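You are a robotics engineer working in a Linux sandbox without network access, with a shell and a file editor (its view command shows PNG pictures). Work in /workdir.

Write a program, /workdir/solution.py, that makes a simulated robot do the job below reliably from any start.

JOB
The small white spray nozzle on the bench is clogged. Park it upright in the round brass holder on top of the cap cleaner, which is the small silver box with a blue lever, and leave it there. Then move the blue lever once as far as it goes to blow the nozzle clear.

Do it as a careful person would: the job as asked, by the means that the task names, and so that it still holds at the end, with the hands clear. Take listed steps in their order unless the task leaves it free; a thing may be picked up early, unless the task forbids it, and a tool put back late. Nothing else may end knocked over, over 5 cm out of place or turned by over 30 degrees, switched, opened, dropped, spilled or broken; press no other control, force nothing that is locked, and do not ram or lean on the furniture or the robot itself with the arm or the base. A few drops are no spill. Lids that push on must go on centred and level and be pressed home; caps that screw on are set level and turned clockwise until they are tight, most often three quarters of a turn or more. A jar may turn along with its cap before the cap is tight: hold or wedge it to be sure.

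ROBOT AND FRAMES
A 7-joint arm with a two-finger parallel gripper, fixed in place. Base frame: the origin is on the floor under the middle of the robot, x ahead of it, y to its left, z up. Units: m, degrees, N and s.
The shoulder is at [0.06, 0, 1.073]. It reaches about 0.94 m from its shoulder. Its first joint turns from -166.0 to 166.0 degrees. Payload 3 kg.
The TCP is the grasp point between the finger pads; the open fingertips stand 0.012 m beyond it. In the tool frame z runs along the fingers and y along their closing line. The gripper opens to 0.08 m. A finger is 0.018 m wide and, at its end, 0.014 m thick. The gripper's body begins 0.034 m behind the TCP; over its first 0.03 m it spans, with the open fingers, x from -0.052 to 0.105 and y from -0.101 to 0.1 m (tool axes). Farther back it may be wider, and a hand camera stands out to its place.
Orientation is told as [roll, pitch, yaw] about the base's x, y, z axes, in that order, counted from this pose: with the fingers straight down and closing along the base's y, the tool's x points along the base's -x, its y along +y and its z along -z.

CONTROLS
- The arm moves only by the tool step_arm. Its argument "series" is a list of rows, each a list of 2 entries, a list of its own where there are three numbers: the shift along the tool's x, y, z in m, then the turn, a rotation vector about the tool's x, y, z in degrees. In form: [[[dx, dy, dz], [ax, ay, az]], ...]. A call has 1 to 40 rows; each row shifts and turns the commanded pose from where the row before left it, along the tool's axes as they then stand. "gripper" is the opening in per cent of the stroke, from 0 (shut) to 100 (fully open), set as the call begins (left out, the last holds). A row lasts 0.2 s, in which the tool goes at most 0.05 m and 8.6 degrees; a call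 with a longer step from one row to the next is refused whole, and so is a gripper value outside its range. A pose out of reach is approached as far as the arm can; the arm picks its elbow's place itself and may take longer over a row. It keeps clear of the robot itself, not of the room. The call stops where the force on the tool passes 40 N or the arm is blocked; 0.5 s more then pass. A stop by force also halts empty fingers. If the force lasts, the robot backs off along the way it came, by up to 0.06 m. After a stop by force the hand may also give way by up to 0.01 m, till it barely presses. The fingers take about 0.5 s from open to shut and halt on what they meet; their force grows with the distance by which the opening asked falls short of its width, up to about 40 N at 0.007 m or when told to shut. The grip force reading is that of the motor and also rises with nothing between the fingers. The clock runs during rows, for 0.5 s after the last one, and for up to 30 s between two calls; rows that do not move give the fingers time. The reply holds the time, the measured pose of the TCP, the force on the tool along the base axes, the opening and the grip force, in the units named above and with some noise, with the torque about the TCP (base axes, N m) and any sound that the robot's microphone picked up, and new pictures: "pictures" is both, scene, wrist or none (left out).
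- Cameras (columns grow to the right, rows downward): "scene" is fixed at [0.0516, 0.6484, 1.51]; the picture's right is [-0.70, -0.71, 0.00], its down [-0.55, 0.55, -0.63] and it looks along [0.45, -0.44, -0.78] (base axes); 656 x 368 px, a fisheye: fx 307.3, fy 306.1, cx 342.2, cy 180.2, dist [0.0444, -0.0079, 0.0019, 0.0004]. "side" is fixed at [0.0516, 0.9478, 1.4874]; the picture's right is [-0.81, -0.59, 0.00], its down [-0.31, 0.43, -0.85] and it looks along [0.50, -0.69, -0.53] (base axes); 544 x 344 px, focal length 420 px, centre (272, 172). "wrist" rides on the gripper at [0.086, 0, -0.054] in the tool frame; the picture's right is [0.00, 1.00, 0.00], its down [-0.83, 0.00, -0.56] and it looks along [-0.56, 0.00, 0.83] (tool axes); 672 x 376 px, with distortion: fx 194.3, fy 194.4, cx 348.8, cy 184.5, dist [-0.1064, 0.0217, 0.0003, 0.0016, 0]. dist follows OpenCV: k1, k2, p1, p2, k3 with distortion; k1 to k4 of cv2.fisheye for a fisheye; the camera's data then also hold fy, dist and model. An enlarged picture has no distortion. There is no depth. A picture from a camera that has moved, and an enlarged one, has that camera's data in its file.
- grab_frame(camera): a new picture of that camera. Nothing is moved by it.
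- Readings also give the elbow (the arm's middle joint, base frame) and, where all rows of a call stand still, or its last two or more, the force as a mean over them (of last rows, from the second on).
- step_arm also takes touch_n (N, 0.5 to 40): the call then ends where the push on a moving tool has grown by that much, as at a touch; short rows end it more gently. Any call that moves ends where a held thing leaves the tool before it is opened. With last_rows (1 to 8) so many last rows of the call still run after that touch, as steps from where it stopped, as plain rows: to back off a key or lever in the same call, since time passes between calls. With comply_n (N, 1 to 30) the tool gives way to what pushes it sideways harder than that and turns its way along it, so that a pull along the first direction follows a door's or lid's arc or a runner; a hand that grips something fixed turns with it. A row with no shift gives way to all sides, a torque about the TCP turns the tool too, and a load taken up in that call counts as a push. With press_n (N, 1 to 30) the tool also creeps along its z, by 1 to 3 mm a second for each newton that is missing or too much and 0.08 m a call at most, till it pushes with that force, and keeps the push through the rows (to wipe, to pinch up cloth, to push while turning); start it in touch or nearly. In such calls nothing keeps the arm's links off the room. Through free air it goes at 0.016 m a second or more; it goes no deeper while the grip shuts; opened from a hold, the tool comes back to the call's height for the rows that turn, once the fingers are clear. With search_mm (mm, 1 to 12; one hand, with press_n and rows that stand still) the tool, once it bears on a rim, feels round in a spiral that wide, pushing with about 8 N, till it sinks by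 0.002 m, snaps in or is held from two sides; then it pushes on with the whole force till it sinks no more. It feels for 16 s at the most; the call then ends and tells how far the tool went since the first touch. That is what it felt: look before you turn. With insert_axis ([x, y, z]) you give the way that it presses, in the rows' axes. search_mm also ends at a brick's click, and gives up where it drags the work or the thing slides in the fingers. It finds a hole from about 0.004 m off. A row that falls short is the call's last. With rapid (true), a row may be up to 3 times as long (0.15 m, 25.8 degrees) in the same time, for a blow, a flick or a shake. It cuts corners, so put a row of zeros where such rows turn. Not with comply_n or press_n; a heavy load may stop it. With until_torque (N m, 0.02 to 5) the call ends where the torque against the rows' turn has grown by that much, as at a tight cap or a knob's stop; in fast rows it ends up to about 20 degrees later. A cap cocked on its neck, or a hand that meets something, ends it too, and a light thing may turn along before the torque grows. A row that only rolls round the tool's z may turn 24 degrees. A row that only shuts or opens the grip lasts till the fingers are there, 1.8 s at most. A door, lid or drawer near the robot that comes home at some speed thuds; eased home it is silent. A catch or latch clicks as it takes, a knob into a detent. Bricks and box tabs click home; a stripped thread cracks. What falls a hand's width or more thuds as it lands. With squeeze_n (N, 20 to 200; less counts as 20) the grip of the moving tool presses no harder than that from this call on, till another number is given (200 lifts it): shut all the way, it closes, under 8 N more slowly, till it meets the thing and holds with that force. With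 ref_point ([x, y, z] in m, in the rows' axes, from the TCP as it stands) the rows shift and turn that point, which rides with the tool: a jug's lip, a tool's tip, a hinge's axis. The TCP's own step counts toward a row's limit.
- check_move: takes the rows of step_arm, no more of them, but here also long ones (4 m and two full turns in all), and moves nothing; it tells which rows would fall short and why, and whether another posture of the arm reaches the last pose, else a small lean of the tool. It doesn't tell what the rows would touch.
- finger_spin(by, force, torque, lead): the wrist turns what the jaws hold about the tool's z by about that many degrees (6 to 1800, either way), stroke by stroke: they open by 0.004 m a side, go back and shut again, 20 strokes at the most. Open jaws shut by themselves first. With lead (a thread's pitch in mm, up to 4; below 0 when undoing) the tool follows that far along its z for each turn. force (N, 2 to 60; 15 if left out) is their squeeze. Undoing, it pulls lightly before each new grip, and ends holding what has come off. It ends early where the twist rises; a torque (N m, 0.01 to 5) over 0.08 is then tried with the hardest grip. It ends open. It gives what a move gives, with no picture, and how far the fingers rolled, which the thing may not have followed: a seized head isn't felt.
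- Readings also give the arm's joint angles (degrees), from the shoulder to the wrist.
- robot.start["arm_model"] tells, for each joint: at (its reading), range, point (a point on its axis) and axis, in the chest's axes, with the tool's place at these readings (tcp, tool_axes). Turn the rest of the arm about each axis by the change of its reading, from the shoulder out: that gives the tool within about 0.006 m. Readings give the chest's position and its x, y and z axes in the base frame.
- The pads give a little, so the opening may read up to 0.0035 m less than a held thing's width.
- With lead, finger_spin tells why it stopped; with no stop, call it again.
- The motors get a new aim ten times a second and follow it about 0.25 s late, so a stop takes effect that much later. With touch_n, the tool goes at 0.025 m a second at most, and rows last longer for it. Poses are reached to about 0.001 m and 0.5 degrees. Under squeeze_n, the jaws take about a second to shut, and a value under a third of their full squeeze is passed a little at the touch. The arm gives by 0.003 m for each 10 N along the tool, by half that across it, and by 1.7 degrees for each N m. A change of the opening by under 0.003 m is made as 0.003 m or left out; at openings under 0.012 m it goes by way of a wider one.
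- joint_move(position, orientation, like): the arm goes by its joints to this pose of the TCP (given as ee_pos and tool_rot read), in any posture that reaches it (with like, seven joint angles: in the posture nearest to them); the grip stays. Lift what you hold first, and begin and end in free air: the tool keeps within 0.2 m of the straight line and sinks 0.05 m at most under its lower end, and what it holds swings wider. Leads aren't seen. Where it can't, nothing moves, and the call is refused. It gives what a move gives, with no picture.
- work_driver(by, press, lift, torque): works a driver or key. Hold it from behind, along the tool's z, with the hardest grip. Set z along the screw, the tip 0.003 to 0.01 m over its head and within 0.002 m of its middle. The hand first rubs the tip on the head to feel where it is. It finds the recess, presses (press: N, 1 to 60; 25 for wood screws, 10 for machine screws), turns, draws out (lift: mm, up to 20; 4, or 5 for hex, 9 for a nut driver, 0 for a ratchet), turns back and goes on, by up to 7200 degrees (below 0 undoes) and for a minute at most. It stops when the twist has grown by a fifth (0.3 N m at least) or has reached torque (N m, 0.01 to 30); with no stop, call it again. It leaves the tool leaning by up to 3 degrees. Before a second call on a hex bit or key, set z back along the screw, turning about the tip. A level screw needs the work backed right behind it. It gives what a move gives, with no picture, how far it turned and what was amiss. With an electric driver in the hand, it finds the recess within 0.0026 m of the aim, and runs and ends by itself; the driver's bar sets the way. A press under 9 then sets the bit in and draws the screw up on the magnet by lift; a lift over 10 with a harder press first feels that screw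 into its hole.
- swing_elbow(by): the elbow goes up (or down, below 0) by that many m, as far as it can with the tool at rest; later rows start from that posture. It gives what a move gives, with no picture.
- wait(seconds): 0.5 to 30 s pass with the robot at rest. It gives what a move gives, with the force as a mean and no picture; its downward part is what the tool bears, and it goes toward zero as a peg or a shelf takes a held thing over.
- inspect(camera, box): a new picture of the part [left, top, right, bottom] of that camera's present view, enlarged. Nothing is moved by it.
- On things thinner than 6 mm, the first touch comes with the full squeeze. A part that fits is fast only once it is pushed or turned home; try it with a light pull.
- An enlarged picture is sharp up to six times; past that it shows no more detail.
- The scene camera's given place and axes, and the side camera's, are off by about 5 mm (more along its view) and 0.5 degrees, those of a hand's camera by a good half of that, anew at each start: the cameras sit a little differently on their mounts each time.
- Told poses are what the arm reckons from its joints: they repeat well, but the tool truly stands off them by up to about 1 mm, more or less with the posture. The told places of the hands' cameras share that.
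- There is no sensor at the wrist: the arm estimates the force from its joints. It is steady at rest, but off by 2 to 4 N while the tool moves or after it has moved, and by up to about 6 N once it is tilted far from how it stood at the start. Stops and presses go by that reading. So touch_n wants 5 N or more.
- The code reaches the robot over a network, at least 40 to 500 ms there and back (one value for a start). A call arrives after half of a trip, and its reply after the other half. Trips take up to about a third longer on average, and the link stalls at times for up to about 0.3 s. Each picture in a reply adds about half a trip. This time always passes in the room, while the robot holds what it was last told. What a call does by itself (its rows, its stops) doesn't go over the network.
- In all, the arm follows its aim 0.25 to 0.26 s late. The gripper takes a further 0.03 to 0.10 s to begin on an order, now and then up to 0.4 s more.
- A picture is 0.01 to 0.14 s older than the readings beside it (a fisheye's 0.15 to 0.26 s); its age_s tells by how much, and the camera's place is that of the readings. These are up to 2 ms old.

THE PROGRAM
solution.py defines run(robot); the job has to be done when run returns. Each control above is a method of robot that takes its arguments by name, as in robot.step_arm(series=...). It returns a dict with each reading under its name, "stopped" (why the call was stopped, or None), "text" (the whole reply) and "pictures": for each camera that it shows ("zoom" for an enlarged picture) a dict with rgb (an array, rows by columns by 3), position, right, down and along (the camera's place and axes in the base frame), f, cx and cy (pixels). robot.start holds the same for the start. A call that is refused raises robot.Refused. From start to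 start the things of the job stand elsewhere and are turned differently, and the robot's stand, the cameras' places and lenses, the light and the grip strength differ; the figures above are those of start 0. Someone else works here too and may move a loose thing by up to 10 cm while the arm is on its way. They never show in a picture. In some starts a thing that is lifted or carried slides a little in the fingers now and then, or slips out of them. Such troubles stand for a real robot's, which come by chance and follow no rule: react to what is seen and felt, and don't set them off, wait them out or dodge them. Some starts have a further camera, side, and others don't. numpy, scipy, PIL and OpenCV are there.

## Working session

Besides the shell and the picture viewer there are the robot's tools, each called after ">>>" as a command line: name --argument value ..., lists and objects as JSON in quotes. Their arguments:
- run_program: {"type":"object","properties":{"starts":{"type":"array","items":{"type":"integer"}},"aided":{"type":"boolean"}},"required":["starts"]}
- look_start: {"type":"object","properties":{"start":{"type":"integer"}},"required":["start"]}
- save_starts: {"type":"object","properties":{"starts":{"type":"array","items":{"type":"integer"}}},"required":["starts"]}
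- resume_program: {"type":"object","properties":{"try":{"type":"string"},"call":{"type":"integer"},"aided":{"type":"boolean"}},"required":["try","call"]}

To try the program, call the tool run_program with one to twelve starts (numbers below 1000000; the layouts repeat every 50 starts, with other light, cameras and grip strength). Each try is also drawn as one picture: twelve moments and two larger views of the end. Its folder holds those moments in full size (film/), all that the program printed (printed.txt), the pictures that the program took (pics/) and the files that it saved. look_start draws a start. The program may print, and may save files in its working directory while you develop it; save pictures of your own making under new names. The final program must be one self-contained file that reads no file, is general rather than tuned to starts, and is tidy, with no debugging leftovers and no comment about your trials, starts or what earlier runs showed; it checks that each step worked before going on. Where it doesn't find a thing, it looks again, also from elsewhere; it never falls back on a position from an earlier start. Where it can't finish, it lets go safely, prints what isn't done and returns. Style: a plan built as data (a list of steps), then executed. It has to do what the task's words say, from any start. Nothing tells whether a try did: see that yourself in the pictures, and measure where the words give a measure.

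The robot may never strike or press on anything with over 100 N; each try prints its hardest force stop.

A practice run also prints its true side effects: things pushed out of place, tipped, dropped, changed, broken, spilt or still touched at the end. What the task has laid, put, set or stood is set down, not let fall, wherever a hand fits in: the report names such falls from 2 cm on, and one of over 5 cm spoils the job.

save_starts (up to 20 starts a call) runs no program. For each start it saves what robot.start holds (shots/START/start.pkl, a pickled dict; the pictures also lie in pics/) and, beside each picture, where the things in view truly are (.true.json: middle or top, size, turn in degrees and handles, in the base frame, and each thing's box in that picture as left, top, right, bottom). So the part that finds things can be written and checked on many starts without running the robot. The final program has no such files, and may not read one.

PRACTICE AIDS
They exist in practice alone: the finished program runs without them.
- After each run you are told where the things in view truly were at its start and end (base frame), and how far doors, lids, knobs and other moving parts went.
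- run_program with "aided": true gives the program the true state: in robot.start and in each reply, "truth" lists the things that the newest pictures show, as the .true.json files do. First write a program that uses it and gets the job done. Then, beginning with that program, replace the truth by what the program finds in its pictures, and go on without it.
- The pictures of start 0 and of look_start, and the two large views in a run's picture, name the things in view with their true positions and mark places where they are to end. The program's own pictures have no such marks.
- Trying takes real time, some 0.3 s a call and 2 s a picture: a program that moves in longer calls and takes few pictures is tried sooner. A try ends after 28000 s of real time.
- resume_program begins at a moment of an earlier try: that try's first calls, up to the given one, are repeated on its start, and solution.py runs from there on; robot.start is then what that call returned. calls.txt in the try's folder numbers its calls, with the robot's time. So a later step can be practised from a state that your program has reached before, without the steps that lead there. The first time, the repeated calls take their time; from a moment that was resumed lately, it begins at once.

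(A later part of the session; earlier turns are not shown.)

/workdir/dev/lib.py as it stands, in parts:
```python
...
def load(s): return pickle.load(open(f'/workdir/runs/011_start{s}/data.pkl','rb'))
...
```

```bash
cd /workdir; cat dev/parts/70_job*
```

```text
# ---------------------------------------------------------------- the job

PICK_GAP, SQUEEZE = 0.026, 30
HOVER = 0.012
HAND_TILTS = np.array([-25, -18, -10, 0, 10, 18, 25, 30, 35, 40, 45])
DOCK_AZIMUTH, DOCK_TILTS = 46, (33, 41)
SEAT = 0.0651

Nozzle = namedtuple("Nozzle", "centre top")
Grasp = namedtuple("Grasp", "pose moves")


def moves_left(rise):
    """The moves that a nozzle still needs once it is let go with its top rising by this much (the sine), and
    by how many degrees it falls over first."""
    slope = np.degrees(np.arcsin(np.clip(rise, -1, 1)))
    return 2 - np.round(slope / 90), np.abs(slope - 90 * np.round(slope / 90))


def best_release(tops):
    """For nozzles held with their tops along these tool directions: the tilt at which to set each down, and the
    moves it then needs, with a fraction added for the fall."""
    moves, fall = moves_left(tops[:, :1] * np.sin(np.radians(HAND_TILTS)) - tops[:, 2:] * np.cos(np.radians(HAND_TILTS)))
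    moves = moves + fall / 60 + 9 * (fall > 27) + np.abs(HAND_TILTS - 15) / 1000
    return HAND_TILTS[np.argmin(moves, 1)], moves.min(1)


class Job:
    """What is known about the bench so far, and the steps of the job."""

    def __init__(self, robot):
        self.arm = Arm(robot)
        self.cleaner = self.bench = self.rim = None
        self.nozzle = self.last_seen = self.grasp = self.load = None
        self.spots, self.clutter, self.blocked = [], [], []
        self.handled = self.lever_moved = False

    def planner(self):
        return Planner(self.arm, self.bench, self.arm.gap, None if self.load is None else self.load.centre)

    def over_cleaner(self, along, back, height, azimuth, tilt, reach):
        """A pose in the cleaner's frame, drawn in to this reach."""
        offset = placed(np.array([[along, back, 0.0]]), self.cleaner)[0] - self.arm.shoulder
        offset[:2] *= min(1, reach / np.linalg.norm(offset[:2]))
        place = self.arm.shoulder + offset + height * UP
        radial = bearing(offset)
        return np.r_[place, min(radial + wrap(self.cleaner[3] + 90 - radial) + azimuth - 90, radial + 355), tilt]

    def swing_to(self, pose):
        """Go to a pose high over the bench, round the robot rather than across it."""
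        radial = bearing(self.arm.pose[:3] - self.arm.shoulder)
        turns = self.arm.unwrap(0.0, pose) - self.arm.unwrap(0.0, self.arm.pose)
        share = np.linspace(0, 1, 6)[1:]
        way = self.arm.pose + share[:, None] * (pose - self.arm.pose)
        radii = np.linalg.norm((np.array([self.arm.pose[:3], pose[:3]]) - self.arm.shoulder)[:, :2], axis=1)
        arc = heading(radial + share * (bearing(pose[:3] - self.arm.shoulder) - radial))
        way[:, :2] = (self.arm.shoulder + np.interp(share, (0, 1), radii)[:, None] * arc)[:, :2]
        self.arm.go(way)

    # ------------------------------------------------------------ getting to know the bench

    def find_cleaner(self):
        arm = self.arm
        if arm.gap < STROKE - 0.002:
            arm.grip(STROKE)
        offset = arm.home[:3] - arm.shoulder
        for swing in (0, 40, 80, -40, -80):
            place = arm.shoulder + Rotation.from_rotvec(swing * UP, degrees=True).apply(offset)
            views = []
            for spin in (120, 180, 240):
                self.swing_to(np.r_[place, bearing(place - arm.shoulder) + spin, 0])
                views.append(arm.wide().picture)
            arm.mount = np.r_[camera_shift(views, arm.gap)[0], 0, 0, 0]
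            self.cleaner, match = spot_cleaner([View(picture, arm.mount) for picture in views])
            if match > 0.3:
                self.swing_to(self.over_cleaner(0, -0.17, 0.32, 270, 0, 0.62))
                views = [arm.wide(), arm.close(self.cleaner[:3] + 0.04 * UP, 0.3)]
                self.cleaner, _, share = fit_cleaner(views, spot_cleaner(views[:1])[0], 0.01)
                if share > 0.35:
                    return
        raise Trouble("the cap cleaner is not in sight")

    def survey(self):
        """Wide views of the bench from above its front and its middle, and close views of the cleaner."""
        wide, close = [], []
        stations = [(along, -0.17, 0.32, 270, 0, 0.62) for along in (0.33, 0.11, -0.11, -0.33)]
        stations += [(along, -0.03, 0.32, 450, 20, 0.7) for along in (-0.27, -0.09, 0.09, 0.27)]
        for station in stations:
            self.swing_to(self.over_cleaner(*station))
            wide.append(self.arm.wide())
            if abs(station[0]) < 0.2:
                close.append(self.arm.close(self.cleaner[:3] + 0.04 * UP, 0.27))
        self.swing_to(self.over_cleaner(-0.03, -0.03, 0.32, 408, 30, 0.75))
        self.arm.go([self.over_cleaner(-0.03, -0.03, 0.24, 408, 30, 0.78)])
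        return wide + [self.arm.wide()], close + [self.arm.close(self.cleaner[:3] + 0.04 * UP, 0.27)]

    def map_bench(self):
        wide, close = self.survey()
        self.cleaner, turn, share = fit_cleaner(close + wide, self.cleaner, 0.15)
        if share < 0.35:
            raise Trouble("the cap cleaner's outline is unclear")
        self.arm.mount[3:] += turn
        wide = [View(view.picture, self.arm.mount) for view in wide]
        self.bench = Bench(self.cleaner)
        self.bench.measure(wide)
        self.spots = self.white_things(wide)
        self.clutter = [place for place, _ in self.spots]

    def dock_pose(self, tilt, height):
        """The hand over the holder with its fingertips this high over the rim."""
        place = self.rim + (height + fingertip_drop(tilt)) * UP
        return np.r_[place, self.arm.unwrap(self.bench.yaw + DOCK_AZIMUTH, place), tilt]

    def measure_holder(self):
        self.rim = self.bench.world(CUP_RIM * UP)
        pose = self.dock_pose(35, 0)
        self.arm.grip(PICK_GAP)
        self.planner().travel(shifted(pose, -0.06 * tool_axes(pose)[:, 2]))
        rim, share = fit_cup(self.arm.close(self.rim, 0.06), self.rim)
        if share < 0.6:
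            raise Trouble("the holder's rim is unclear")
        self.rim = rim

    # ------------------------------------------------------------ finding the nozzle

    def white_things(self, views):
        """Places where the views show something small and white on the bench or on the cleaner, with a score."""
        spots = []
        for level, low, high in ((0.011, (-0.62, self.bench.front - 0.01), (0.62, 0.35)),
                                 (HOUSING[1][2] + 0.011, HOUSING[0][:2], HOUSING[1][:2])):
            spots += [(place, score) for place, score in white_spots(views, self.bench.origin[2] + level)
                      if between(self.bench.local(place)[:2], low, high)]
        return sorted(spots, key=lambda spot: -spot[1])

    def look_at(self, place, wish, distances=(0.16, 0.21, 0.27, 0.33)):
        """Go where the camera has a clear view of the place; wish(rays) is what each line of sight costs."""
        arm, planner = self.arm, self.planner()
        options = lattice(np.arange(0, 360, 15), (-15, 0, 18, 35), distances)
        poses = np.c_[np.zeros((len(options), 3)), arm.unwrap(options[:, 0], place), options[:, 1]]
        rays = tool_axes(poses) @ CAMERA_AXES[2]
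        eyes = place - rays * options[:, 2:]
        poses[:, :3] = eyes - tool_axes(poses) @ CAMERA_EYE
        costs = (3 * options[:, 2] + 0.7 * effort(poses - arm.pose) + 0.1 * strain(planner.room(poses) - 0.01)
                 + 2 * ~self.bench.in_sight(eyes, place) + wish(rays))
        for i in np.argsort(costs)[:150]:
            if arm.reaches(poses[i:i + 1], self.bench):
                return planner.travel(poses[i])
        raise Trouble("the place cannot be seen from within reach")

    def examine(self, place):
        """The nozzle, if close views from two or three sides show it at this place."""
        views = []

        def new_side(rays):
            slant = np.degrees(np.arccos(np.clip(rays @ unit(place - views[0].eye), -1, 1)))
            return 0.05 * np.maximum(42 - slant, 0)

        for wish in (lambda rays: 1 + rays[:, 2], new_side):
            self.look_at(place, wish)
            views.append(self.arm.close(place, 0.06))
        centre, axis, match = max(find_pose(views, place), key=lambda fit: fit[2])
        outlets = find_outlet(views, centre, axis)
        red, out = max(outlets.values(), key=lambda outlet: outlet[0])
        if match + min(red, 0.2) < 0.62 or abs(centre[2] - place[2]) > 0.014:
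            return None
        standing = abs(axis[2]) > 0.7
        if self.handled and abs(outlets[1][0] - outlets[-1][0]) < 0.2 and out is not None:
            self.look_at(centre, lambda rays: 2 + 2 * rays @ out)
            views.append(self.arm.close(centre, 0.04))
            outlets = find_outlet(views[-1:], centre, axis)
        sign = 1 if outlets[1][0] + 0.12 * standing >= outlets[-1][0] else -1
        return Nozzle(centre, sign * axis)

    def suspects(self):
        """Places where the nozzle may be: where it was, what is known, then what new views show."""
        if self.last_seen is not None:
            yield self.last_seen
        yield from [place for place, _ in self.spots[:8]]
        for wide_search in (False, True):
            self.arm.grip(STROKE)
            if wide_search or self.last_seen is None:
                self.planner().travel(self.over_cleaner(0, -0.17, 0.32, 270, 0, 0.62))
                views = self.survey()[0]
            else:
                views = self.look_round(self.last_seen)
            spots = [(place, score * (0.4 if any(np.linalg.norm(place - old) < 0.012 for old in self.clutter) else 1))
                     for place, score in self.white_things(views)]
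            self.arm.grip(PICK_GAP)
            yield from [place for place, _ in sorted(spots, key=lambda spot: -spot[1])[:8 if wide_search else 3]]

    def look_round(self, place):
        """Wide views of this place and what is around it, from three sides."""
        views = []

        def new_side(rays):
            return 1 + rays[:, 2] + sum(6 * np.maximum(rays @ view.axes[2] - 0.8, 0) for view in views)

        for _ in range(3):
            self.look_at(place, new_side, (0.33, 0.38))
            views.append(self.arm.wide())
        return views

    def find_nozzle(self):
        self.nozzle = None
        for place in self.suspects():
            self.nozzle = self.examine(place)
            if self.nozzle:
                self.spots, self.last_seen = [], self.nozzle.centre
                self.clutter = [old for old in self.clutter if np.linalg.norm(old - self.nozzle.centre) > 0.015]
                return self.bench.vacate(self.nozzle.centre)
        self.spots = []
        raise Trouble("the nozzle is not in sight")

    def is_parked(self):
        return bool(self.nozzle and self.load is None and self.nozzle.top[2] > 0.9 and between(
            self.nozzle.centre - self.rim - (SEAT + NOZZLE_HALF - CUP_RIM) * UP, -0.006, (0.006, 0.006, 0.0035)))

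    # ------------------------------------------------------------ handling the nozzle

    def choose_grasp(self):
        """The grasp that leaves the fewest moves and has the most room, and how many moves follow it."""
        arm, planner, (centre, top) = self.arm, Planner(self.arm, self.bench, PICK_GAP), self.nozzle
        standing = abs(top[2]) > 0.7
        azimuths = np.arange(0, 360, 5) if standing else bearing(top) + lattice(range(0, 360, 90), (-8, 0, 8)).sum(1)
        options = lattice(azimuths, HAND_TILTS, (-0.003, 0, 0.003))
        ahead, tilts = heading(options[:, 0]), options[:, 1]
        tips = centre[2] + (CUP_RIM - SEAT - NOZZLE_HALF if standing else 0.002 - NOZZLE_RADIUS)
        places = np.c_[np.tile(centre[:2], (len(options), 1)), tips + fingertip_drop(tilts)] + options[:, 2:] * ahead
        if not standing:
            places += 0.003 * (ahead @ top)[:, None] * ahead
        poses = np.c_[places, arm.unwrap(options[:, 0], centre), tilts]
        moves = best_release(top @ tool_axes(poses))[1]
        lean = np.abs(tilts - np.clip(tilts, *DOCK_TILTS))
        moves = np.where((top[2] > 0.7) & (lean < 9), lean / 20, moves)
        costs = (0.35 * moves + 40 * np.abs(options[:, 2]) + 0.1 * effort(poses - self.dock_pose(35, 0))
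                 + sum(np.exp(-(effort(poses - pose) / 0.03) ** 2) for pose in self.blocked))
        if not standing:
            costs += 0.3 * np.abs(np.sin(2 * np.radians(options[:, 0] - bearing(top))))
        rooms = np.minimum(planner.room(poses), planner.room(shifted(poses, HOVER * UP)))
        best = (np.inf, None)
        for i in np.argsort(costs + 0.04 * strain(rooms))[:400]:
            if costs[i] + 0.04 * strain(rooms[i]) > best[0]:
                break
            ways, least = planner.exits(shifted(poses[i], HOVER * UP))
            cost = costs[i] + 0.04 * strain(min(rooms[i], least[0]))
            if cost < best[0] and min(rooms[i], least[0]) > -0.009 and arm.reaches([ways[0], poses[i]], self.bench):
                best = (cost, Grasp(poses[i], int(moves[i])))
        if best[1] is None:
            raise Trouble("the hand has no room at the nozzle")
        return best[1]

    def check_place(self):
        """How far the nozzle is from where it was measured, as seen from right beside it."""
        view, (centre, top) = self.arm.close(self.nozzle.centre, 0.04), self.nozzle
        match, pixel = match_nozzle(view, centre, [top], 0.004)[0]
        seen, _, share = fit_nozzle([view], view.on_level(pixel, centre[2])[0], top, (0.002, 0.002, 0.0002, 3, 0.01))
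        if (match + share) / 2 < 0.42:
            raise Trouble("the nozzle is no longer where it was")
        return (seen - centre) * (1, 1, 0)

    def take(self, grasp):
        """Close the fingers on the nozzle and lift it a little."""
        arm = self.arm
        if abs(arm.gap - PICK_GAP) > 0.003:
            arm.grip(PICK_GAP)
        self.blocked.append(grasp.pose)
        self.planner().travel(shifted(grasp.pose, HOVER * UP))
        self.blocked.pop()
        shift = self.check_place()
        pose, self.handled = shifted(grasp.pose, shift), True
        arm.settle(shifted(pose, HOVER * UP))
        if arm.follow([pose], 0.002, touch_n=7) and effort(arm.pose - pose) > 0.003:
            self.blocked.append(grasp.pose)
            arm.back_off(HOVER)
            raise Trouble("the hand met something on its way down")
        arm.grip(0, squeeze_n=SQUEEZE)
        centre = (self.nozzle.centre + shift - arm.pose[:3]) @ arm.axes
        self.load = Nozzle(centre * (1, 0, 1), self.nozzle.top @ arm.axes)
        if not self.holds():
            raise Trouble("the fingers missed the nozzle")
        arm.go([shifted(arm.pose, HOVER * UP)], 0.004)
        self.check_load()

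    def holds(self):
        return 0.01 < self.arm.gap < 0.021

    def check_load(self):
        """Look at how the nozzle sits in the fingers."""
        arm = self.arm
        if not self.holds():
            raise Trouble("the nozzle slipped out of the fingers")
        centre, top = arm.pose[:3] + arm.axes @ self.load.centre, arm.axes @ self.load.top
        view = arm.close(centre, 0.04)
        match, pixel = match_nozzle(view, centre, [top], 0.003)[0]
        seen, axis, share = fit_nozzle([view], view.on_level(pixel, centre[2])[0], top, (0.002, 0.002, 0.0003, 3, 5))
        if (match + share) / 2 > 0.42:
            self.load = Nozzle((seen - arm.pose[:3]) @ arm.axes, self.load.top)

    def lower_and_release(self, pose, slack):
        """Lower the nozzle from above this pose till it touches, within slack of it, then let go and rise."""
        arm = self.arm
        arm.follow([shifted(pose, -0.004 * UP)], 0.0012, touch_n=6)
        if not self.holds():
            raise Trouble("the nozzle slipped out of the fingers")
        if arm.pose[2] > pose[2] + slack:
            arm.go([shifted(arm.pose, 0.006 * UP)], 0.003)
            return False
        arm.grip(PICK_GAP)
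        self.last_seen, self.load, self.nozzle = arm.pose[:3] + arm.axes @ self.load.centre, None, None
        arm.go([shifted(arm.pose, 0.016 * UP)], 0.004)
        return True

    def set_down(self):
        """Set the nozzle down on an open part of the bench, turned as far toward upright as the hand can."""
        arm, bench, planner = self.arm, self.bench, self.planner()
        tilt = best_release(self.load.top[None])[0][0]
        axes = tool_axes(np.array([0, 0, 0, 0, tilt], float))
        rise = abs(axes[2] @ self.load.top)
        depth = NOZZLE_HALF * rise + 0.0065 * np.sqrt(max(1 - rise ** 2, 0)) - axes[2] @ self.load.centre
        cells = bench.cells[::4, ::4][ndimage.binary_erosion(bench.bare, iterations=3)[::4, ::4]]
        places = bench.world(cells + max(depth, fingertip_drop(tilt)) * UP)
        costs = (np.linalg.norm(places - arm.pose[:3], axis=1) + np.linalg.norm(places - self.rim, axis=1)
                 + 12 * np.maximum(bench.front + 0.085 - cells[:, 1], 0)
                 + 12 * np.maximum(0.08 - bench.distance(places), 0))
        index = lattice(np.argsort(costs)[:30], range(0, 360, 20))
        spots = index[:, 0].astype(int)
        poses = np.c_[places[spots], arm.unwrap(index[:, 1], arm.pose), np.full(len(spots), tilt)]
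        costs = costs[spots] + 0.5 * effort(poses - arm.pose) + 0.1 * strain(planner.room(poses) - 0.01)
        for i in np.argsort(costs)[:150]:
            if arm.reaches(poses[i:i + 1], bench):
                planner.travel(shifted(poses[i], HOVER * UP))
                self.lower_and_release(poses[i], 2 * HOVER)
                return
        raise Trouble("there is no open place for the nozzle")

    def present_nozzle(self):
        """Move and turn the nozzle till it stands where the hand can take it straight to the holder."""
        for _ in range(5):
            self.grasp = self.choose_grasp()
            if self.grasp.moves == 0:
                return
            self.take(self.grasp)
            self.set_down()
            self.find_nozzle()
        raise Trouble("the nozzle does not stand free")

    def pick_up(self):
        self.take(self.grasp)

    def park(self):
        tilt = np.clip(self.arm.pose[4], *DOCK_TILTS)

        def seated():
            pose = self.dock_pose(tilt, 0)
            return shifted(pose, -(tool_axes(pose) @ self.load.centre) * (1, 1, 0))

        self.planner().travel(shifted(seated(), HOVER * UP))
        for nudge in (np.zeros(3), *ring(np.zeros(3), UP, 0.0025, 4)):
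            self.check_load()
            self.arm.settle(shifted(seated(), nudge + 0.009 * UP))
            if self.lower_and_release(shifted(seated(), nudge), 0.0035):
                return
        raise Trouble("the nozzle does not go into the holder")

    def check_parked(self):
        self.handled = False
        self.nozzle = self.examine(self.rim + (SEAT + NOZZLE_HALF - CUP_RIM) * UP)
        self.handled = True
        if not self.is_parked():
            raise Trouble("the nozzle does not stand in the holder")

    # ------------------------------------------------------------ the lever

    def at_lever(self, angle):
        """The pose at which the shut fingertips bear on the back of the lever's grip at this angle."""
        local = PIVOT + 0.115 * lever_line(angle) + 0.013 * lever_line(angle - 90) + (0, 0.008, 0.011)
        place = self.bench.world(local)
        return np.r_[place, self.arm.unwrap(self.bench.yaw + 270, place), 0]

    def work_lever(self):
        arm, end = self.arm, LEVER_REST + LEVER_TRAVEL
        arm.grip(0)
        self.planner().travel(shifted(self.at_lever(LEVER_REST - 10), 0.03 * UP))
        arm.settle(self.at_lever(LEVER_REST - 10))
        self.lever_moved = True
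        arm.follow([self.at_lever(angle) for angle in np.arange(LEVER_REST - 8, end - 7, 2)], 0.005, touch_n=25)
        stopped = arm.follow([self.at_lever(angle) for angle in np.arange(end - 7, end + 9, 0.8)], 0.005, touch_n=12)
        angles = np.arange(LEVER_REST - 10, end + 10, 0.25)
        angle = angles[np.argmin([effort(self.at_lever(angle) - arm.pose) for angle in angles])]
        arm.follow([self.at_lever(angle + 1.25)], 0.0005)
        push = np.dot(arm.robot.wait(seconds=1)["wrist_force"], lever_line(angle - 90) @ self.bench.axes)
        arm.go([self.at_lever(angle) for angle in np.arange(angle, LEVER_REST - 11, -2)], 0.005)
        arm.go([shifted(arm.pose, 0.04 * UP)], 0.02)
        if not stopped or push < 6 or abs(angle - end) > 6:
            raise Trouble("the lever's stop was not felt where it should be")

    def clear_hand(self):
        self.planner().travel(self.over_cleaner(0, -0.17, 0.3, 270, 0, 0.6))

    # ------------------------------------------------------------ when a step has failed

    def let_go(self):
        """Leave the hand empty and open: set a held nozzle down, and note where one that fell may be."""
        arm = self.arm
        if self.load is not None:
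            arm.grip(0, squeeze_n=SQUEEZE)
            if self.holds():
                return self.set_down()
            self.last_seen = np.r_[arm.pose[:2], self.bench.origin[2] + NOZZLE_HALF]
            self.load = self.nozzle = None
            arm.grip(PICK_GAP)
```

```bash
cd /workdir; cat dev/parts/80_plan* dev/parts/90_dev*; cat dev/lib.py
```

```text
# ---------------------------------------------------------------- the plan

Step = namedtuple("Step", "aim action after_failure needless", defaults=[None])

PLAN = [
    Step("find the cap cleaner", Job.find_cleaner, Job.find_cleaner),
    Step("map the bench", Job.map_bench, Job.find_cleaner),
    Step("measure the holder", Job.measure_holder, Job.map_bench),
    Step("find the nozzle", Job.find_nozzle, Job.find_nozzle),
    Step("stand the nozzle where it can be taken", Job.present_nozzle, Job.find_nozzle, Job.is_parked),
    Step("pick up the nozzle", Job.pick_up, Job.find_nozzle, Job.is_parked),
    Step("park the nozzle in the holder", Job.park, Job.find_nozzle, Job.is_parked),
    Step("see that the nozzle stands in the holder", Job.check_parked, Job.find_nozzle),
    Step("move the lever once to its stop", Job.work_lever, Job.work_lever, lambda job: job.lever_moved),
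    Step("see that the nozzle has stayed in the holder", Job.check_parked, Job.find_nozzle),
    Step("take the hand clear", Job.clear_hand, Job.clear_hand),
]
MOST_FAILURES = 12


def attempt(robot, job, aim, action):
    try:
        action(job)
    except (Trouble, robot.Refused) as trouble:
        print(f"Could not {aim}: {trouble}.")
        return False
    return True


def run(robot):
    job, index, failures = Job(robot), 0, 0
    while index < len(PLAN) and failures < MOST_FAILURES:
        step = PLAN[index]
        if (step.needless and step.needless(job)) or attempt(robot, job, step.aim, step.action):
            index += 1
            continue
        failures += 1
        index = [other.action for other in PLAN].index(step.after_failure)
        any(attempt(robot, job, "let go safely", Job.let_go) for _ in range(3))
    if index < len(PLAN):
        if job.bench is not None:
            attempt(robot, job, "take the hand clear", Job.clear_hand)
        print("Not done: " + "; ".join(step.aim for step in PLAN[index:]) + ".")
    else:
        print("The nozzle stands in the holder and the lever has been moved once.")


# ================= development tail
import pickle, time, traceback
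_L = open("log.txt", "w")
_T = {}
_REC = []
_S = {"t": 0}
np.set_printoptions(precision=4, suppress=True, linewidth=200)
def LOG(*a):
    print(f"[{_S['t']:6.1f}]", *a, file=_L, flush=True)
def _mm(v): return (np.asarray(v) * 1e3).round(1).tolist()
class _Robot:
    def __init__(s, r):
        s.r = r; s.start = r.start; s.Refused = r.Refused; s.n = 0; s.truth(r.start)
    def truth(s, rep):
        t = rep.get("truth")
        if t:
            _T.update({x["name"]: x for x in (t if isinstance(t, list) else t["things"])})
    def __getattr__(s, name):
        def call(**kw):
            rep = getattr(s.r, name)(**kw); s.n += 1; s.truth(rep); _S["t"] = rep.get("time_s", _S["t"])
            if name == "step_arm":
                o = {k: v for k, v in kw.items() if k not in ("series", "pictures")}
                LOG("   call", s.n, len(kw["series"]), o, rep["ee_pos"], rep["tool_rot"], "F", rep["wrist_force"], "gap", rep["finger_gap"], rep["joint angles"], rep["stopped"] or "",
                    *[l for l in rep["text"].split("\n") if "heard" in l or "short" in l])
            elif name == "wait":
                LOG("   wait F", rep["wrist_force"], {k: v for k, v in _T.get("cap cleaner air lever", {}).items() if "turn" in k or "angle" in k or "at" == k})
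            elif rep.get("pictures"):
                p = dict(list(rep["pictures"].values())[0]); p["rgb"] = cv2.imencode(".png", np.asarray(p["rgb"], np.uint8))[1]
                _REC.append(dict(n=s.n, tag=_S.get("tag"), pic=p, mount=_S["job"].arm.mount.copy(), truth=_T.get("clogged nozzle")))
                LOG("   pic", len(_REC) - 1, name)
            return rep
        return call
def _wrap(owner, name, show=None):
    f = owner[name] if isinstance(owner, dict) else getattr(owner, name)
    def g(*a, **k):
        old = _S.get("tag"); t = time.process_time()
        if owner is Job: _S["tag"] = name; _S["job"] = a[0]; LOG(">", name)
        try:
            r = f(*a, **k)
        except Trouble as e:
            LOG("! ", name, e); raise
        finally:
            _S["tag"] = old
        if show:
            try: LOG("= ", name, show(r, *a), f"cpu {time.process_time() - t:.1f}")
            except Exception as e: LOG("= ", name, "??", e)
        return r
    if isinstance(owner, dict): owner[name] = g
    else: setattr(owner, name, g)
    return f, g
def _tn(c):
    t = _T.get("clogged nozzle")
    return f"err{_mm(c - t['centre'])}t{t.get('tilt')}" if t else ""
def _loc(p): return _mm(_S["job"].bench.local(p[:3]))
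def _pose(p): j = _S["job"]; return _loc(p), round(p[3] - j.bench.yaw) % 360, round(p[4])
G = globals()
_wrap(G, "spot_cleaner", lambda r, *a: r)
_wrap(G, "fit_cleaner", lambda r, *a: r)
_wrap(G, "camera_shift", lambda r, *a: r)
_wrap(G, "fit_cup", lambda r, v, rim: (_mm(r[0] - rim), r[1], _mm(r[0] - _T["cap cleaner spigot"]["top"]) if "cap cleaner spigot" in _T else ""))
_wrap(G, "find_pose", lambda r, *a: [(_loc(c), ax.round(2).tolist(), round(float(m), 2), _tn(c)) for c, ax, m in r])
_wrap(G, "find_outlet", lambda r, *a: {k: (round(float(v[0]), 2), None if v[1] is None else v[1].round(1).tolist()) for k, v in r.items()})
_wrap(Planner, "way", lambda r, s, g: (_pose(r[-1]), "room", _mm(s.room(r[[0, -1]])), _mm(s.rate(r[None])[1]), "z", [int(_loc(p)[2]) for p in r]))
_map = {}
for _n, _sh in dict(find_cleaner=None, map_bench=lambda r, j: (j.bench.front, j.cleaner), measure_holder=None, find_nozzle=None, present_nozzle=None, pick_up=None, park=None,
                    check_parked=None, work_lever=None, clear_hand=None, let_go=None, take=None, set_down=None, look_round=None, survey=None,
                    examine=lambda r, j, p: (_loc(p), r and (_loc(r.centre), r.top.round(2).tolist())),
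                    white_things=lambda r, *a: [(np.round(_loc(p)).astype(int).tolist(), round(float(s), 2)) for p, s in r[:6]],
                    choose_grasp=lambda r, j: (_pose(r.pose), r.moves, _mm(j.bench.room(r.pose, PICK_GAP))),
                    check_place=lambda r, j: (_mm(r), _tn(j.nozzle.centre + r)),
                    check_load=lambda r, j: (_mm(j.load.centre), _tn(j.arm.pose[:3] + j.arm.axes @ j.load.centre)),
                    lower_and_release=lambda r, *a: r).items():
    _f, _g = _wrap(Job, _n, _sh); _map[_f] = _g
PLAN = [s._replace(action=_map[s.action], after_failure=_map[s.after_failure]) for s in PLAN]
_fit = fit_nozzle
def fit_nozzle(views, *a):
    r = _fit(views, *a)
    if len(views) == 1: LOG("   fit1", r[1].round(2), round(r[2], 2))
    return r
_match = match_nozzle
def match_nozzle(view, c, axes, span):
    r = _match(view, c, axes, span)
    if len(axes) == 1: LOG("   match1", round(r[0][0], 2))
    return r
_run = run
def run(robot):
    try:
        _run(_Robot(robot))
    except Exception:
        traceback.print_exc(); traceback.print_exc(file=_L); _L.flush()
    j = _S["job"]
    print("time", _S["t"])
    pickle.dump(dict(rec=_REC, cleaner=j.cleaner, rim=j.rim, truth=_T, filled=None if j.bench is None else np.packbits(j.bench.filled)), open("data.pkl", "wb"))
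import glob, pickle, json, sys, numpy as np, cv2, time
np.set_printoptions(precision=4,suppress=True,linewidth=170)
for f in sorted(glob.glob('/workdir/dev/parts/[0-8]*.py')): exec(compile(open(f).read(),f,'exec'))
SURV=[0,1,5,7,9,16,21,28,29,39]
def load(s): return pickle.load(open(f'/workdir/runs/011_start{s}/data.pkl','rb'))
def truth(rep): return {t['name']:t for t in (rep['truth'] if isinstance(rep['truth'],list) else rep['truth']['things'])}
def alltruth(data):
    T={}
    for tag,r in data:
        if r.get('truth'): T.update(truth(r))
    return T
def pic(rep): return rep['pictures'].get('zoom') or rep['pictures']['wrist']
def draw(view,parts,col=(0,255,0),im=None,k=1):
    im=cv2.resize(view.rgb,None,fx=k,fy=k,interpolation=cv2.INTER_CUBIC) if im is None else im
    for c in parts:
        h=cv2.convexHull(((view.project(c[0] if isinstance(c,tuple) else c)+.5)*k-.5).astype(np.float32))
        cv2.polylines(im,[(h*16).astype(np.int32)],True,col,1,cv2.LINE_AA,4)
    return im
def mont(ims,cols,out='/tmp/m.png',sc=1):
    ims=[cv2.resize(i,None,fx=sc,fy=sc,interpolation=cv2.INTER_AREA if sc<1 else cv2.INTER_CUBIC) if sc!=1 else i for i in ims]
    ims=[np.dstack([i]*3) if i.ndim==2 else i for i in ims]
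    h=max(i.shape[0] for i in ims);w=max(i.shape[1] for i in ims)
    W=np.zeros((h*((len(ims)+cols-1)//cols),w*cols,3),np.uint8)
    for k,i in enumerate(ims): W[h*(k//cols):h*(k//cols)+i.shape[0],w*(k%cols):w*(k%cols)+i.shape[1]]=i
    cv2.imwrite(out,W[...,::-1])
def crop(view,im,P,w,k=1):
    u,v=((view.project(np.array(P))+.5)*k).astype(int);im=cv2.copyMakeBorder(im,w*3,w*3,w*3,w*3,0);return im[max(v+2*w,0):v+4*w,max(u+2*w,0):u+4*w].copy()
def frame_of(T):
    sp=np.array(T['cap cleaner spigot']['top']);a=np.radians(T['cap cleaner spigot']['yaw']+90);U=np.array([np.cos(a),np.sin(a),0])
    U2=np.array(T['cap cleaner air lever']['axis'])
    if U@U2<0.9: U=U2/np.linalg.norm(U2)
    return np.array([sp[0],sp[1],.88]),U,np.cross(UP,U)
def jet(x): return cv2.applyColorMap(np.clip(np.nan_to_num(x)*255,0,255).astype(np.uint8),cv2.COLORMAP_TURBO)[...,::-1]
def top(a): return np.ascontiguousarray(a.swapaxes(0,1)[::-1])
def mount_of(D): return np.r_[camera_shift([pic(r) for t,r in D[:4]],.08)[0],0,0,0]
def run_data(name):
    d=pickle.load(open(glob.glob(f'/workdir/runs/{name}/data.pkl')[0],'rb'))
    for r in d['rec']:
        r['pic']['rgb']=cv2.imdecode(r['pic']['rgb'],1); r['view']=View(r['pic'],r['mount'])
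    return d
def bench_of(d):
    B=Bench(d['cleaner']);B.filled=np.unpackbits(d['filled'])[:np.prod(B.SHAPE)].reshape(B.SHAPE).astype(bool);B.front=-.243;B.vacate(B.origin);return B
def label(im,t): im=np.ascontiguousarray(im);cv2.putText(im,str(t),(4,24),0,.8,(255,0,255),2);return im
class Fake:
    def __init__(s,n): s.start=pickle.load(open(f'/workdir/shots/{n%50}/start.pkl','rb'))
def job_of(name,n,ee,rot,q,gap=.026):
    d=run_data(name);j=Job(Fake(n));j.cleaner=d['cleaner'];j.rim=d['rim'];j.bench=bench_of(d)
    j.arm.note({'ee_pos':ee,'tool_rot':rot,'joint angles':q,'finger_gap':gap,'wrist_force':[0,0,0]},j.arm.unwrap(rot[2]+180,np.array(ee)));return j
```

```bash
cd /workdir; cat dev/parts/20_calib* dev/parts/30_cleaner* dev/parts/50_nozzle*
```

```text
def search_grid(score, centre, spans, counts, rounds):
    """The best values on a grid around centre; the grid shrinks around the best in each round."""
    centre, spans = np.array(centre, float), np.array(spans, float)
    for _ in range(rounds):
        trials = centre + spans * lattice(*[np.linspace(-1, 1, n) for n in counts])
        scores = score(trials)
        centre, spans = trials[np.argmax(scores)], spans * 2.5 / (np.array(counts) - 1)
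    return centre, float(scores.max())


# ---------------------------------------------------------------- the hand camera's true place

PAD_TIP, PAD_BACK, PAD_THICK = 0.0094, -0.0054, 0.0084


def camera_shift(pictures, gap):
    """Where the camera really sits, from the black pads on the open white fingers, and the match."""
    seam, t = gap / 2 + PAD_THICK, np.linspace(0.1, 0.9, 8)[:, None]
    lines = [((0.009, seam, PAD_BACK), (0.009, seam, PAD_TIP), (0, 1, 0)),
             ((0.009, seam - 0.0012, PAD_BACK), (-0.005, seam - 0.0012, PAD_BACK), (0, 0.7, -0.7)),
             ((0.009, seam - 0.007, PAD_TIP), (0.009, seam, PAD_TIP), (0, 0, 1))]
    points = np.vstack([(a + t * np.subtract(b, a)) * (1, side, 1) for side in (-1, 1) for a, b, _ in lines])
    light = np.vstack([np.tile(n, (len(t), 1)) * (1, side, 1) for side in (-1, 1) for _, _, n in lines])
    views = [View(picture) for picture in pictures]
    for view in views:
        view.eye, view.axes = CAMERA_EYE, CAMERA_AXES

    def matcher(width):
        images = [view.logs(0.6 * width * view.scale(points[0])).mean(-1) for view in views]

        def score(shifts):
            at = points - (shifts @ CAMERA_AXES)[:, None]
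            return np.mean([np.tanh(1.5 * (sample(image, view.project(at + width * light))
                                           - sample(image, view.project(at - width * light)))).mean(1)
                            for view, image in zip(views, images)], 0)
        return score

    shift, _ = search_grid(matcher(0.001), np.zeros(3), (0.009, 0.009, 0.013), (19, 19, 15), 1)
    return search_grid(matcher(0.0003), shift, (0.0015, 0.0015, 0.003), (11, 11, 11), 2)


# ---------------------------------------------------------------- the cap cleaner
# Its own frame: the origin lies on the bench under the holder, x runs along the lever's axle
# toward the lever, y toward the clear guard at the back, z up.

PLATE = ((-0.0735, -0.0635, 0.0), (0.0735, 0.104, 0.006))
HOUSING = ((-0.037, -0.037, 0.0), (0.037, 0.074, 0.060))
GUARD = ((-0.037, 0.053, 0.060), (0.037, 0.060, 0.146))
CUP_RADIUS, CUP_FLOOR, CUP_RIM = 0.0143, 0.064, 0.071
PIVOT = np.array([0.056, 0.040, 0.040])
GRIP_RADIUS, GRIP_SPAN = 0.0135, (0.05, 0.15)
LEVER_REST, LEVER_TRAVEL = 30.0, 35.0

YELLOW = np.array([0.5, 0.5, -1.0])
BLUE = np.array([-1.0, 0.0, 1.0])
RED = np.array([1.0, -0.5, -0.5])
BRIGHT = np.ones(3) / 3


def lever_line(angle):
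    """The lever's direction at this angle from upright, in the cleaner's frame."""
    return np.array([0.0, -np.sin(np.radians(angle)), np.cos(np.radians(angle))])


def lever_grip(angle):
    line = lever_line(angle)
    return np.vstack([ring(PIVOT + r * line, line, radius) for r, radius in
                      ((GRIP_SPAN[0], 0.0125), (GRIP_SPAN[1] - 0.002, 0.014), (GRIP_SPAN[1], 0.012))])


def box_corners(low, high):
    return lattice(*zip(low, high))


def placed(points, poses):
    """Points of the cleaner's frame in the base frame, for poses (x, y, z, yaw)."""
    poses = np.asarray(poses, float)[..., None, :]
    along = heading(poses[..., 3])
    return poses[..., :3] + points[:, :1] * along + points[:, 1:2] * np.cross(UP, along) + points[:, 2:] * UP


def blobs(image, sizes, count):
    """The pixels at which the image has its strongest spots of these sizes."""
    spots = np.max([ndimage.gaussian_filter(image, s) - ndimage.gaussian_filter(image, 2.2 * s) for s in sizes], 0)
    rows, columns = np.nonzero(spots == ndimage.maximum_filter(spots, 9))
    return np.c_[columns, rows][np.argsort(-spots[rows, columns])[:count]]


def spot_cleaner(views):
    """A rough pose of the cleaner in wide views, and how well they show it (0 to 1 for each view)."""
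    rim = [(x, y, np.sign(x), 0) for x in (-0.073, 0.073) for y in (-0.04, -0.01, 0.02, 0.05, 0.08)]
    rim = np.array(rim + [(x, y, 0, np.sign(y)) for x in (-0.045, -0.015, 0.015, 0.045) for y in (-0.062, 0.105)])
    groups = [ring(CUP_RIM * UP, UP, 0.006, 4),
              np.array([(x, y, 0.06) for x in (-0.024, 0.024) for y in (-0.024, 0, 0.03)] + [(0, 0.03, 0.06)]),
              np.c_[rim[:, :2] - 0.01 * rim[:, 2:], np.full(len(rim), 0.006)],
              np.c_[rim[:, :2] + 0.01 * rim[:, 2:], np.zeros(len(rim))],
              PIVOT + np.linspace(0.065, 0.13, 5)[:, None] * lever_line(LEVER_REST)]
    cuts = np.cumsum([len(group) for group in groups])[:-1]
    images = [view.logs(0.8) for view in views]

    def score(poses):
        points = placed(np.vstack(groups), poses)
        total = np.zeros(len(poses))
        for view, image in zip(views, images):
            pixels = view.project(points)
            cup, top, plate, bench, lever = np.split(sample(image, pixels), cuts, 1)
            grey = np.median(top @ YELLOW, 1)
            total += (np.clip(((cup @ YELLOW).mean(1) - grey) / 0.7, 0.35, 1)
                      * np.clip(1.3 - np.abs(top @ YELLOW) / 0.4, 0, 1).mean(1)
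                      * np.clip(np.tanh(2 * (bench - plate) @ BRIGHT).mean(1), 0, 1)
                      * np.clip((lever @ BLUE - 0.2) / 0.5, 0, 1).mean(1)
                      * view.holds(pixels[:, 0]))
        return total

    found = []
    for view, image in zip(views, images):
        for colour, anchor in ((YELLOW, groups[0].mean(0)), (BLUE, groups[-1].mean(0))):
            pixels = blobs(image @ colour, (1.5, 2.5, 4), 25)
            places = np.vstack([view.on_level(pixels, view.eye[2] - drop) for drop in np.geomspace(0.15, 0.75, 15)])
            poses = np.vstack([np.c_[places - placed(anchor[None], [0, 0, 0, yaw]), np.full(len(places), yaw)]
                               for yaw in range(0, 360, 12)])
            found += [search_grid(score, pose, (0.015, 0.015, 0.02, 10), (5, 5, 5, 5), 4)
                      for pose in poses[np.argsort(-score(poses))[:3]]]
    return max(found, key=lambda item: item[1])


def fit_cleaner(views, pose, turning):
    """The cleaner's pose from its plate and lever, what the camera is turned by (about turning degrees
    at most), and the share of the outlines that was found."""
    parts = [(box_corners(*PLATE), -BRIGHT, 72), (lever_grip(LEVER_REST), BLUE, 40)]

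    def model(values, view):
        back = view.axes.T @ Rotation.from_rotvec(values[4:], degrees=True).as_matrix() @ view.axes
        return [(view.tcp + (placed(corners, values[:4]) - view.tcp) @ back, colour, count)
                for corners, colour, count in parts]

    values, shares = fit_outlines(views, model, [*pose, 0, 0, 0], [0.03, 0.03, 0.03, 10] + [turning] * 3,
                                  (0.012, 0.008, 0.005, 0.003, 0.002, 0.0015), faint=0.15)
    return values[:4], values[4:], np.mean(shares)


def fit_cup(view, rim):
    """The middle of the holder's rim in a view from straight above, and the share of it that was found."""
    values, shares = fit_outlines([view], lambda xy, _: [(ring(np.r_[xy, rim[2]], UP, CUP_RADIUS), YELLOW, 48)],
                                  rim[:2], (0.01, 0.01), (0.005, 0.002, 0.001), faint=0.15)
    return np.r_[values, rim[2]], shares[0][0]


# ---------------------------------------------------------------- the nozzle
# A short white prism. The red outlet on its side sits nearer to the top than to the foot.

NOZZLE_RADIUS, NOZZLE_HALF = 0.0072, 0.0075
OUTLET_RADIUS, OUTLET_RISE, OUTLET_SPAN = 0.0047, 0.0015, (0.0066, 0.0086)


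def nozzle_parts(centre, axis, view):
    """The nozzle's body and the end face that is turned to the view."""
    rim = ring(np.zeros(3), axis, 1.0)
    near = axis * np.sign((view.eye - centre) @ axis + 1e-9)
    face = rim * (NOZZLE_RADIUS - 0.0011) + near * NOZZLE_HALF
    shoulder = rim * NOZZLE_RADIUS + near * (NOZZLE_HALF - 0.0011)
    return [(centre + np.vstack([face, shoulder, -shoulder, -face]), None, 56), (centre + face, None, 28)]


def white_spots(views, level):
    """Places on this level at which the wide views show a small white thing, likeliest first."""
    images = [view.without_hand(view.logs(0.6)) for view in views]
    places = np.vstack([view.on_level(blobs(np.nan_to_num(image[..., 2], nan=6.0), (2, 3, 4.5), 150), level)
                        for view, image in zip(views, images)])
    probes = np.vstack([ring(np.zeros(3), UP, radius, count) for radius, count in ((0.003, 4), (0.0165, 12), (0.011, 8))])
    scores = []
    for view, image in zip(views, images):
        colours = sample(image, view.project(places[:, None] + probes))
        core, around = colours[:, :4].mean(1), np.sort(colours[:, 4:16, 2], 1)
        bench = np.nanmedian(colours[:, 4:16] @ BRIGHT)
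        step = np.clip(core[:, 2] - around[:, -3], 0, 0.45)
        white = np.clip(1.6 - np.abs(core @ YELLOW - 0.07) / 0.25, 0, 1) * np.clip(1.6 - np.abs(core @ RED) / 0.25, 0, 1)
        on_black = np.clip(np.median(colours[:, 16:] @ YELLOW, 1) / 0.2, 0.4, 1)
        scores.append(np.nan_to_num(step * white * on_black * np.clip((core @ BRIGHT - bench + 0.5) / 0.5, 0, 1)))
    scores = np.sort(scores, 0)[::-1]
    scores = np.average(scores[:4], 0, (3, 3, 1, 1)[:len(views)])
    spots = []
    for i in np.argsort(-scores)[:400]:
        if scores[i] > 0.05 and all(np.linalg.norm(places[i] - place) > 0.018 for place, _ in spots):
            spots.append((places[i], scores[i]))
    return spots


def match_nozzle(view, centre, axes, span):
    """For each axis, how well the edges in a close view suit a nozzle within span of centre, and at which pixel."""
    scale = view.scale(centre)
    logs = view.logs(max(0.7, 0.00015 * scale))
    gap, results = max(1.2, 0.0003 * scale), []
    for axis in axes:
        edges = [outline(view.project(corners), count) for corners, _, count in nozzle_parts(centre, axis, view)]
        points, normals = (np.vstack(part) for part in zip(*edges))

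        def score(shifts):
            at = points + shifts[:, None]
            across = sample(logs, at + gap * normals) - sample(logs, at - gap * normals)
            along = sample(logs, at + gap * normals[:, ::-1] * (1, -1)) - sample(logs, at - gap * normals[:, ::-1] * (1, -1))
            step = np.maximum(np.abs(across).max(-1) - np.abs(along).max(-1), 0)
            return (step / (step + 0.05)).mean(1)

        count = 2 * int(span / 0.0005) + 1
        shift, _ = search_grid(score, (0, 0), (span * scale,) * 2, (count, count), 1)
        shift, best = search_grid(score, shift, (0.0004 * scale,) * 2, (5, 5), 1)
        results.append((best, view.project(centre) + shift))
    return results


def centre_on_white(view, place, span):
    """The place, moved on its level to the middle of the white spot that a close view shows within span."""
    scale = view.scale(place)
    blue = view.logs(1.0)[..., 2]
    pixels = view.project(place) + scale * span * lattice(*[np.linspace(-1, 1, 31)] * 2)
    core, around = (sample(blue, pixels[:, None] + scale * ring(np.zeros(3), UP, radius, 12)[:, :2])
                    for radius in (0.0045, 0.0125))
    score = np.sort(core, 1)[:, 3:].mean(1) - np.sort(around, 1)[:, 4:-1].mean(1)
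    return view.on_level(pixels[np.argmax(score)], place[2])[0]


def meeting_point(views, pixels, guess, trust):
    """Where the rays through these pixels meet; trust weighs the guess against them."""
    lhs, rhs = trust * np.eye(3), trust * guess
    for view, pixel in zip(views, pixels):
        ray = unit(view.rays(pixel)[0])
        across = np.eye(3) - np.outer(ray, ray)
        lhs, rhs = lhs + across, rhs + across @ view.eye
    return np.linalg.solve(lhs, rhs)


def fit_nozzle(views, centre, axis, leeway):
    """The nozzle's middle and axis, refined; leeway is for x, y, z (m) and for heading and slope (degrees)."""
    side = unit(np.cross(UP, axis) + 1e-6 * views[0].tool[:, 1])

    def pose(values):
        return values[:3], Rotation.from_rotvec(values[3] * UP + values[4] * side, degrees=True).apply(axis)

    values, shares = fit_outlines(views, lambda values, view: nozzle_parts(*pose(values), view),
                                  [*centre, 0, 0], leeway, (0.001, 0.0006, 0.0006), faint=0.05)
    return (*pose(values), float(np.mean(np.array(shares) @ (0.67, 0.33))))


def find_pose(views, place):
    """The nozzle near this place in close views: its middle, its axis (either way) and how well it fits."""
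    axes = [UP, *heading(np.arange(0, 180, 12))]
    matches = [match_nozzle(view, centre_on_white(view, place, 0.015), axes, 0.0045) for view in views]
    totals = np.mean([[best for best, _ in match] for match in matches], 0)
    fits = []
    for i in (0, 1 + int(np.argmax(totals[1:]))):
        centre = meeting_point(views, [match[i][1] for match in matches], place, 0.002)
        centre, axis, share = fit_nozzle(views, centre, axes[i], (0.003, 0.003, 0.003, 10, 3 if i else 0.01))
        fits.append((centre, axis, (share + totals[i]) / 2))
    return fits


def find_outlet(views, centre, axis):
    """How well the red in the views suits an outlet nearer to the end at +axis and at -axis, and its direction."""
    reds = [view.logs(0.8) @ RED for view in views]
    best = {1: (0.0, None), -1: (0.0, None)}
    for sign in best:
        for out in ring(np.zeros(3), axis, 1.0, 72):
            both = either = 0
            for view, red in zip(views, reds):
                half = int(0.014 * view.scale(centre))
                corner = np.round(view.project(centre)).astype(int) - half
                seen = cv2.getRectSubPix(red.astype(np.float32), (2 * half + 1,) * 2, tuple(corner + float(half))) > 0.8
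                mask = np.zeros(seen.shape, np.uint8)
                disc = np.vstack([ring(centre + sign * OUTLET_RISE * axis + r * out, out, OUTLET_RADIUS, 12)
                                  for r in OUTLET_SPAN])
                layers = [(nozzle_parts(centre, axis, view)[0][0], 0), (disc, 1)]
                for corners, value in layers[::1 if unit(view.eye - centre) @ out > 0 else -1]:
                    hull = cv2.convexHull(((view.project(corners) - corner) * 8).astype(np.int32))
                    cv2.fillConvexPoly(mask, hull, value, shift=3)
                both += np.sum(seen & (mask > 0))
                either += np.sum(seen | (mask > 0)) + (0.002 * view.scale(centre)) ** 2
            if both / either > best[sign][0]:
                best[sign] = (both / either, out)
    return best
```

```bash
cd /workdir; cat dev/ref.py dev/t_ref.py dev/t_m.py; ls runs | tr '\n' ' '; python3 - <<'E'
import pickle,numpy as np
s=pickle.load(open('shots/0/start.pkl','rb'))
print(s['arm_model'])
E
```

```text
from lib import *
# reference geometry for offline checks only
CYL=[(u,-.16,r,z0,z1) for u in(-.22,-.30) for r,z0,z1 in((.025,0,.112),(.019,.112,.121),(.014,.121,.141),(.005,.141,.162))]
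CYL+=[(-.24,.04,.055,0,.06),(-.24,.04,.045,.06,.078),(-.24,.04,.031,.078,.11),(-.5,-.14,.027,0,.09),(-.6,-.12,.035,0,.08)]
BOX=[((-.312,-.045,0),(-.168,.108,.006)),((-.288,-.04,0),(-.192,0,.045)),((-.278,-.062,.02),(-.264,-.04,.033)),((-.72,.0,0),(-.38,.3,.006)),((-.72,.07,0),(-.40,.3,.37)),((.19,.062,0),(.53,.26,.008)),((.28,.095,0),(.5,.22,.22))]
ROD=[((.24,.15,.07),(.47,.15,.07),.062),((.03,.074,.03),(.05,.115,.02),.005),((.05,.115,.02),(.12,.15,.03),.005),((.12,.15,.03),(.18,.15,.07),.005),((-.5,-.14,0),(-.5,-.09,.21),.008),((-.5,-.14,0),(-.53,-.18,.21),.008)]
def ref_dist(P):
    d=[cleaner_distance(P)]
    for u,v,r,a,b in CYL:
        q=np.hypot(P[...,0]-u,P[...,1]-v)-r;h=np.maximum(P[...,2]-b,a-P[...,2]-(a==0));d.append(np.minimum(np.maximum(q,h),0)+np.hypot(np.maximum(q,0),np.maximum(h,0)))
    for lo,hi in BOX: d.append(np.linalg.norm(P-np.clip(P,lo,hi),axis=-1))
    for a,b,r in ROD:
        a,b=np.array(a),np.array(b);t=np.clip((P-a)@(b-a)/((b-a)@(b-a)),0,1);d.append(np.linalg.norm(P-a-t[...,None]*(b-a),axis=-1)-r)
    return np.min(d,0)
class Ref(Bench):
    def distance(s,p): return ref_dist(s.local(p))
def ref_parts():
    o=[np.vstack([ring(np.array([u,v,z]),UP,r) for z in(a,b)]) for u,v,r,a,b in CYL]+[box_corners(*b) for b in BOX+[GUARD,HOUSING]]
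    for a,b,r in ROD+[(PIVOT-(.02,0,0),PIVOT+(.012,0,0),.015)]: a,b=np.array(a),np.array(b);o.append(np.vstack([ring(c,unit(b-a),r) for c in(a,b)]))
    return o
if __name__=='__main__':
    CAL=pickle.load(open('cal.pkl','rb'));ims=[]
    for s,ks in((29,(6,14,16)),(1,(5,10,16))):
        D=load(s);mo,pose=CAL[s];B=Bench(pose);W=[View(pic(r),mo) for t,r in D if 'wrist' in r['pictures']]
        for k in ks:
            v=W[k];im=draw(v,[B.world(c) for c in ref_parts() if v.holds(v.project(B.world(c)),-60).all()],k=2.4);ims.append(crop(v,im,B.world([-.25,-.03,.03] if s==29 else [.12,.07,.03]),310,2.4))
    mont(ims,3)
from ref import *
import os
def truth_of(s):
    T={}
    for f in glob.glob(f'/workdir/shots/{s}/**/*.true.json',recursive=True):
        j=json.load(open(f)); j=j if isinstance(j,list) else j['things']
        T.update({t['name']:t for t in j})
    return T
if __name__=='__main__':
  for s in range(40):
    T=truth_of(s)
    if 'clogged nozzle' not in T or 'cap cleaner spigot' not in T or 'cap cleaner air lever' not in T: print(s,list(T));continue
    o,U,V=frame_of(T);pose=np.r_[o,bearing(U)];B=Ref(pose);nz=np.array(T['clogged nozzle']['centre'])
    tl=(-25,-12,0,15,30,38,46)
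    g=lattice(range(0,360,5),tl);P=np.c_[np.tile(nz*[1,1,0],(len(g),1))+(.88+.0059+fingertip_drop(g[:,1]))[:,None]*UP,g[:,0]+pose[3],g[:,1]]
    r=B.room(P,.025).reshape(72,len(tl))
    S=B.local(np.array([.06,0,.88]))
    print(s,(B.local(nz)[:2]*1e3).round(),'sh',(S[:2]*1e3).round(),'yaw',round(pose[3]),[(int(r[:,i].max()*1e3),int(r[:,i].argmax()*5),int((r[:,i]>.003).sum())) for i in range(len(tl))])
from ref import *
CAL=pickle.load(open('cal.pkl','rb'));ims=[]
for s in SURV:
    if s==28: continue
    D=load(s);T=alltruth(D);nz=np.array(T['clogged nozzle']['centre']);mo,pose=CAL[s];B=Bench(pose)
    o,U,V=frame_of(T);R=Ref(np.r_[o,bearing(U)])
    vs=[View(pic(r),mo) for t,r in D if t in 'A B H'.split()]
    t=time.time();B.measure(vs);t=time.time()-t
    B.vacate(nz)
    g=lattice(range(0,360,5),(-28,-15,0,15,30,38,46),(-.004,0,.004));P=np.c_[np.tile(nz*[1,1,0],(len(g),1))+(.88+.0059+fingertip_drop(g[:,1]))[:,None]*UP+g[:,2:]*heading(g[:,0]+pose[3]),g[:,0]+pose[3],g[:,1]]
    r=B.room(P,.025);q=R.room(P,.025);k=np.argsort(-r)[:3];j=q.argmax()
    print(s,round(t,1),'map best',[(g[i,:2].astype(int).tolist(),int(r[i]*1e3),int(q[i]*1e3)) for i in k],'ref best',g[j],int(q[j]*1e3),int(r[j]*1e3))
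    H=(B.filled*np.arange(1,55)).max(2)*CELL;im=top(jet(H/.25));q=((B.local(nz)-B.LOW)/CELL).round().astype(int);im[169-q[1],q[0]]=255;ims.append(im[20:140,20:290])
mont(ims,3,sc=2.4)
003_start0 004_start0 005_start11 006_start11 006_start19 006_start22 007_start119 007_start122 007_start169 007_start172 007_start19 007_start22 007_start69 007_start72 008_start172 008_start19 008_start22 008_start72 009_start122 009_start172 009_start19 009_start22 009_start72 010_start72 011_start0 011_start1 011_start16 011_start21 011_start28 011_start29 011_start39 011_start5 011_start7 011_start9 012_start2 013_start1 013_start16 013_start18 013_start28 013_start29 013_start7 014_start21 015_start21 {'at': [6.03, -29.87, 4.83, 120.78, 2.38, 88.98, 10.17], 'range': [[-164.0, 164.0], [-99.0, 99.0], [-164.0, 164.0], [6.0, 174.0], [-164.0, 164.0], [-33.0, 179.0], [-209.0, 119.0]], 'point': [[0.06, 0.0, 0.0], [0.06, 0.0, 0.0], [-0.0965, -0.0165, 0.274], [-0.0264, -0.0021, 0.315], [0.3523, 0.0694, 0.3907], [0.3523, 0.0694, 0.3907], [0.439, 0.0849, 0.2838]], 'axis': [[0.0, 0.0, 1.0], [-0.1051, 0.9945, 0.0], [-0.4953, -0.0524, 0.8671], [-0.1774, 0.9833, -0.042], [0.9841, 0.1768, -0.0173], [-0.1768, 0.9842, -0.0004], [0.0005, -0.0003, -1.0]], 'slides': [False, False, False, False, False, False, False], 'tcp': [0.439, 0.0849, 0.1838], 'tool_axes': [[-1.0, -0.0002, -0.0005], [-0.0002, 1.0, -0.0003], [0.0005, -0.0003, -1.0]]}
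```

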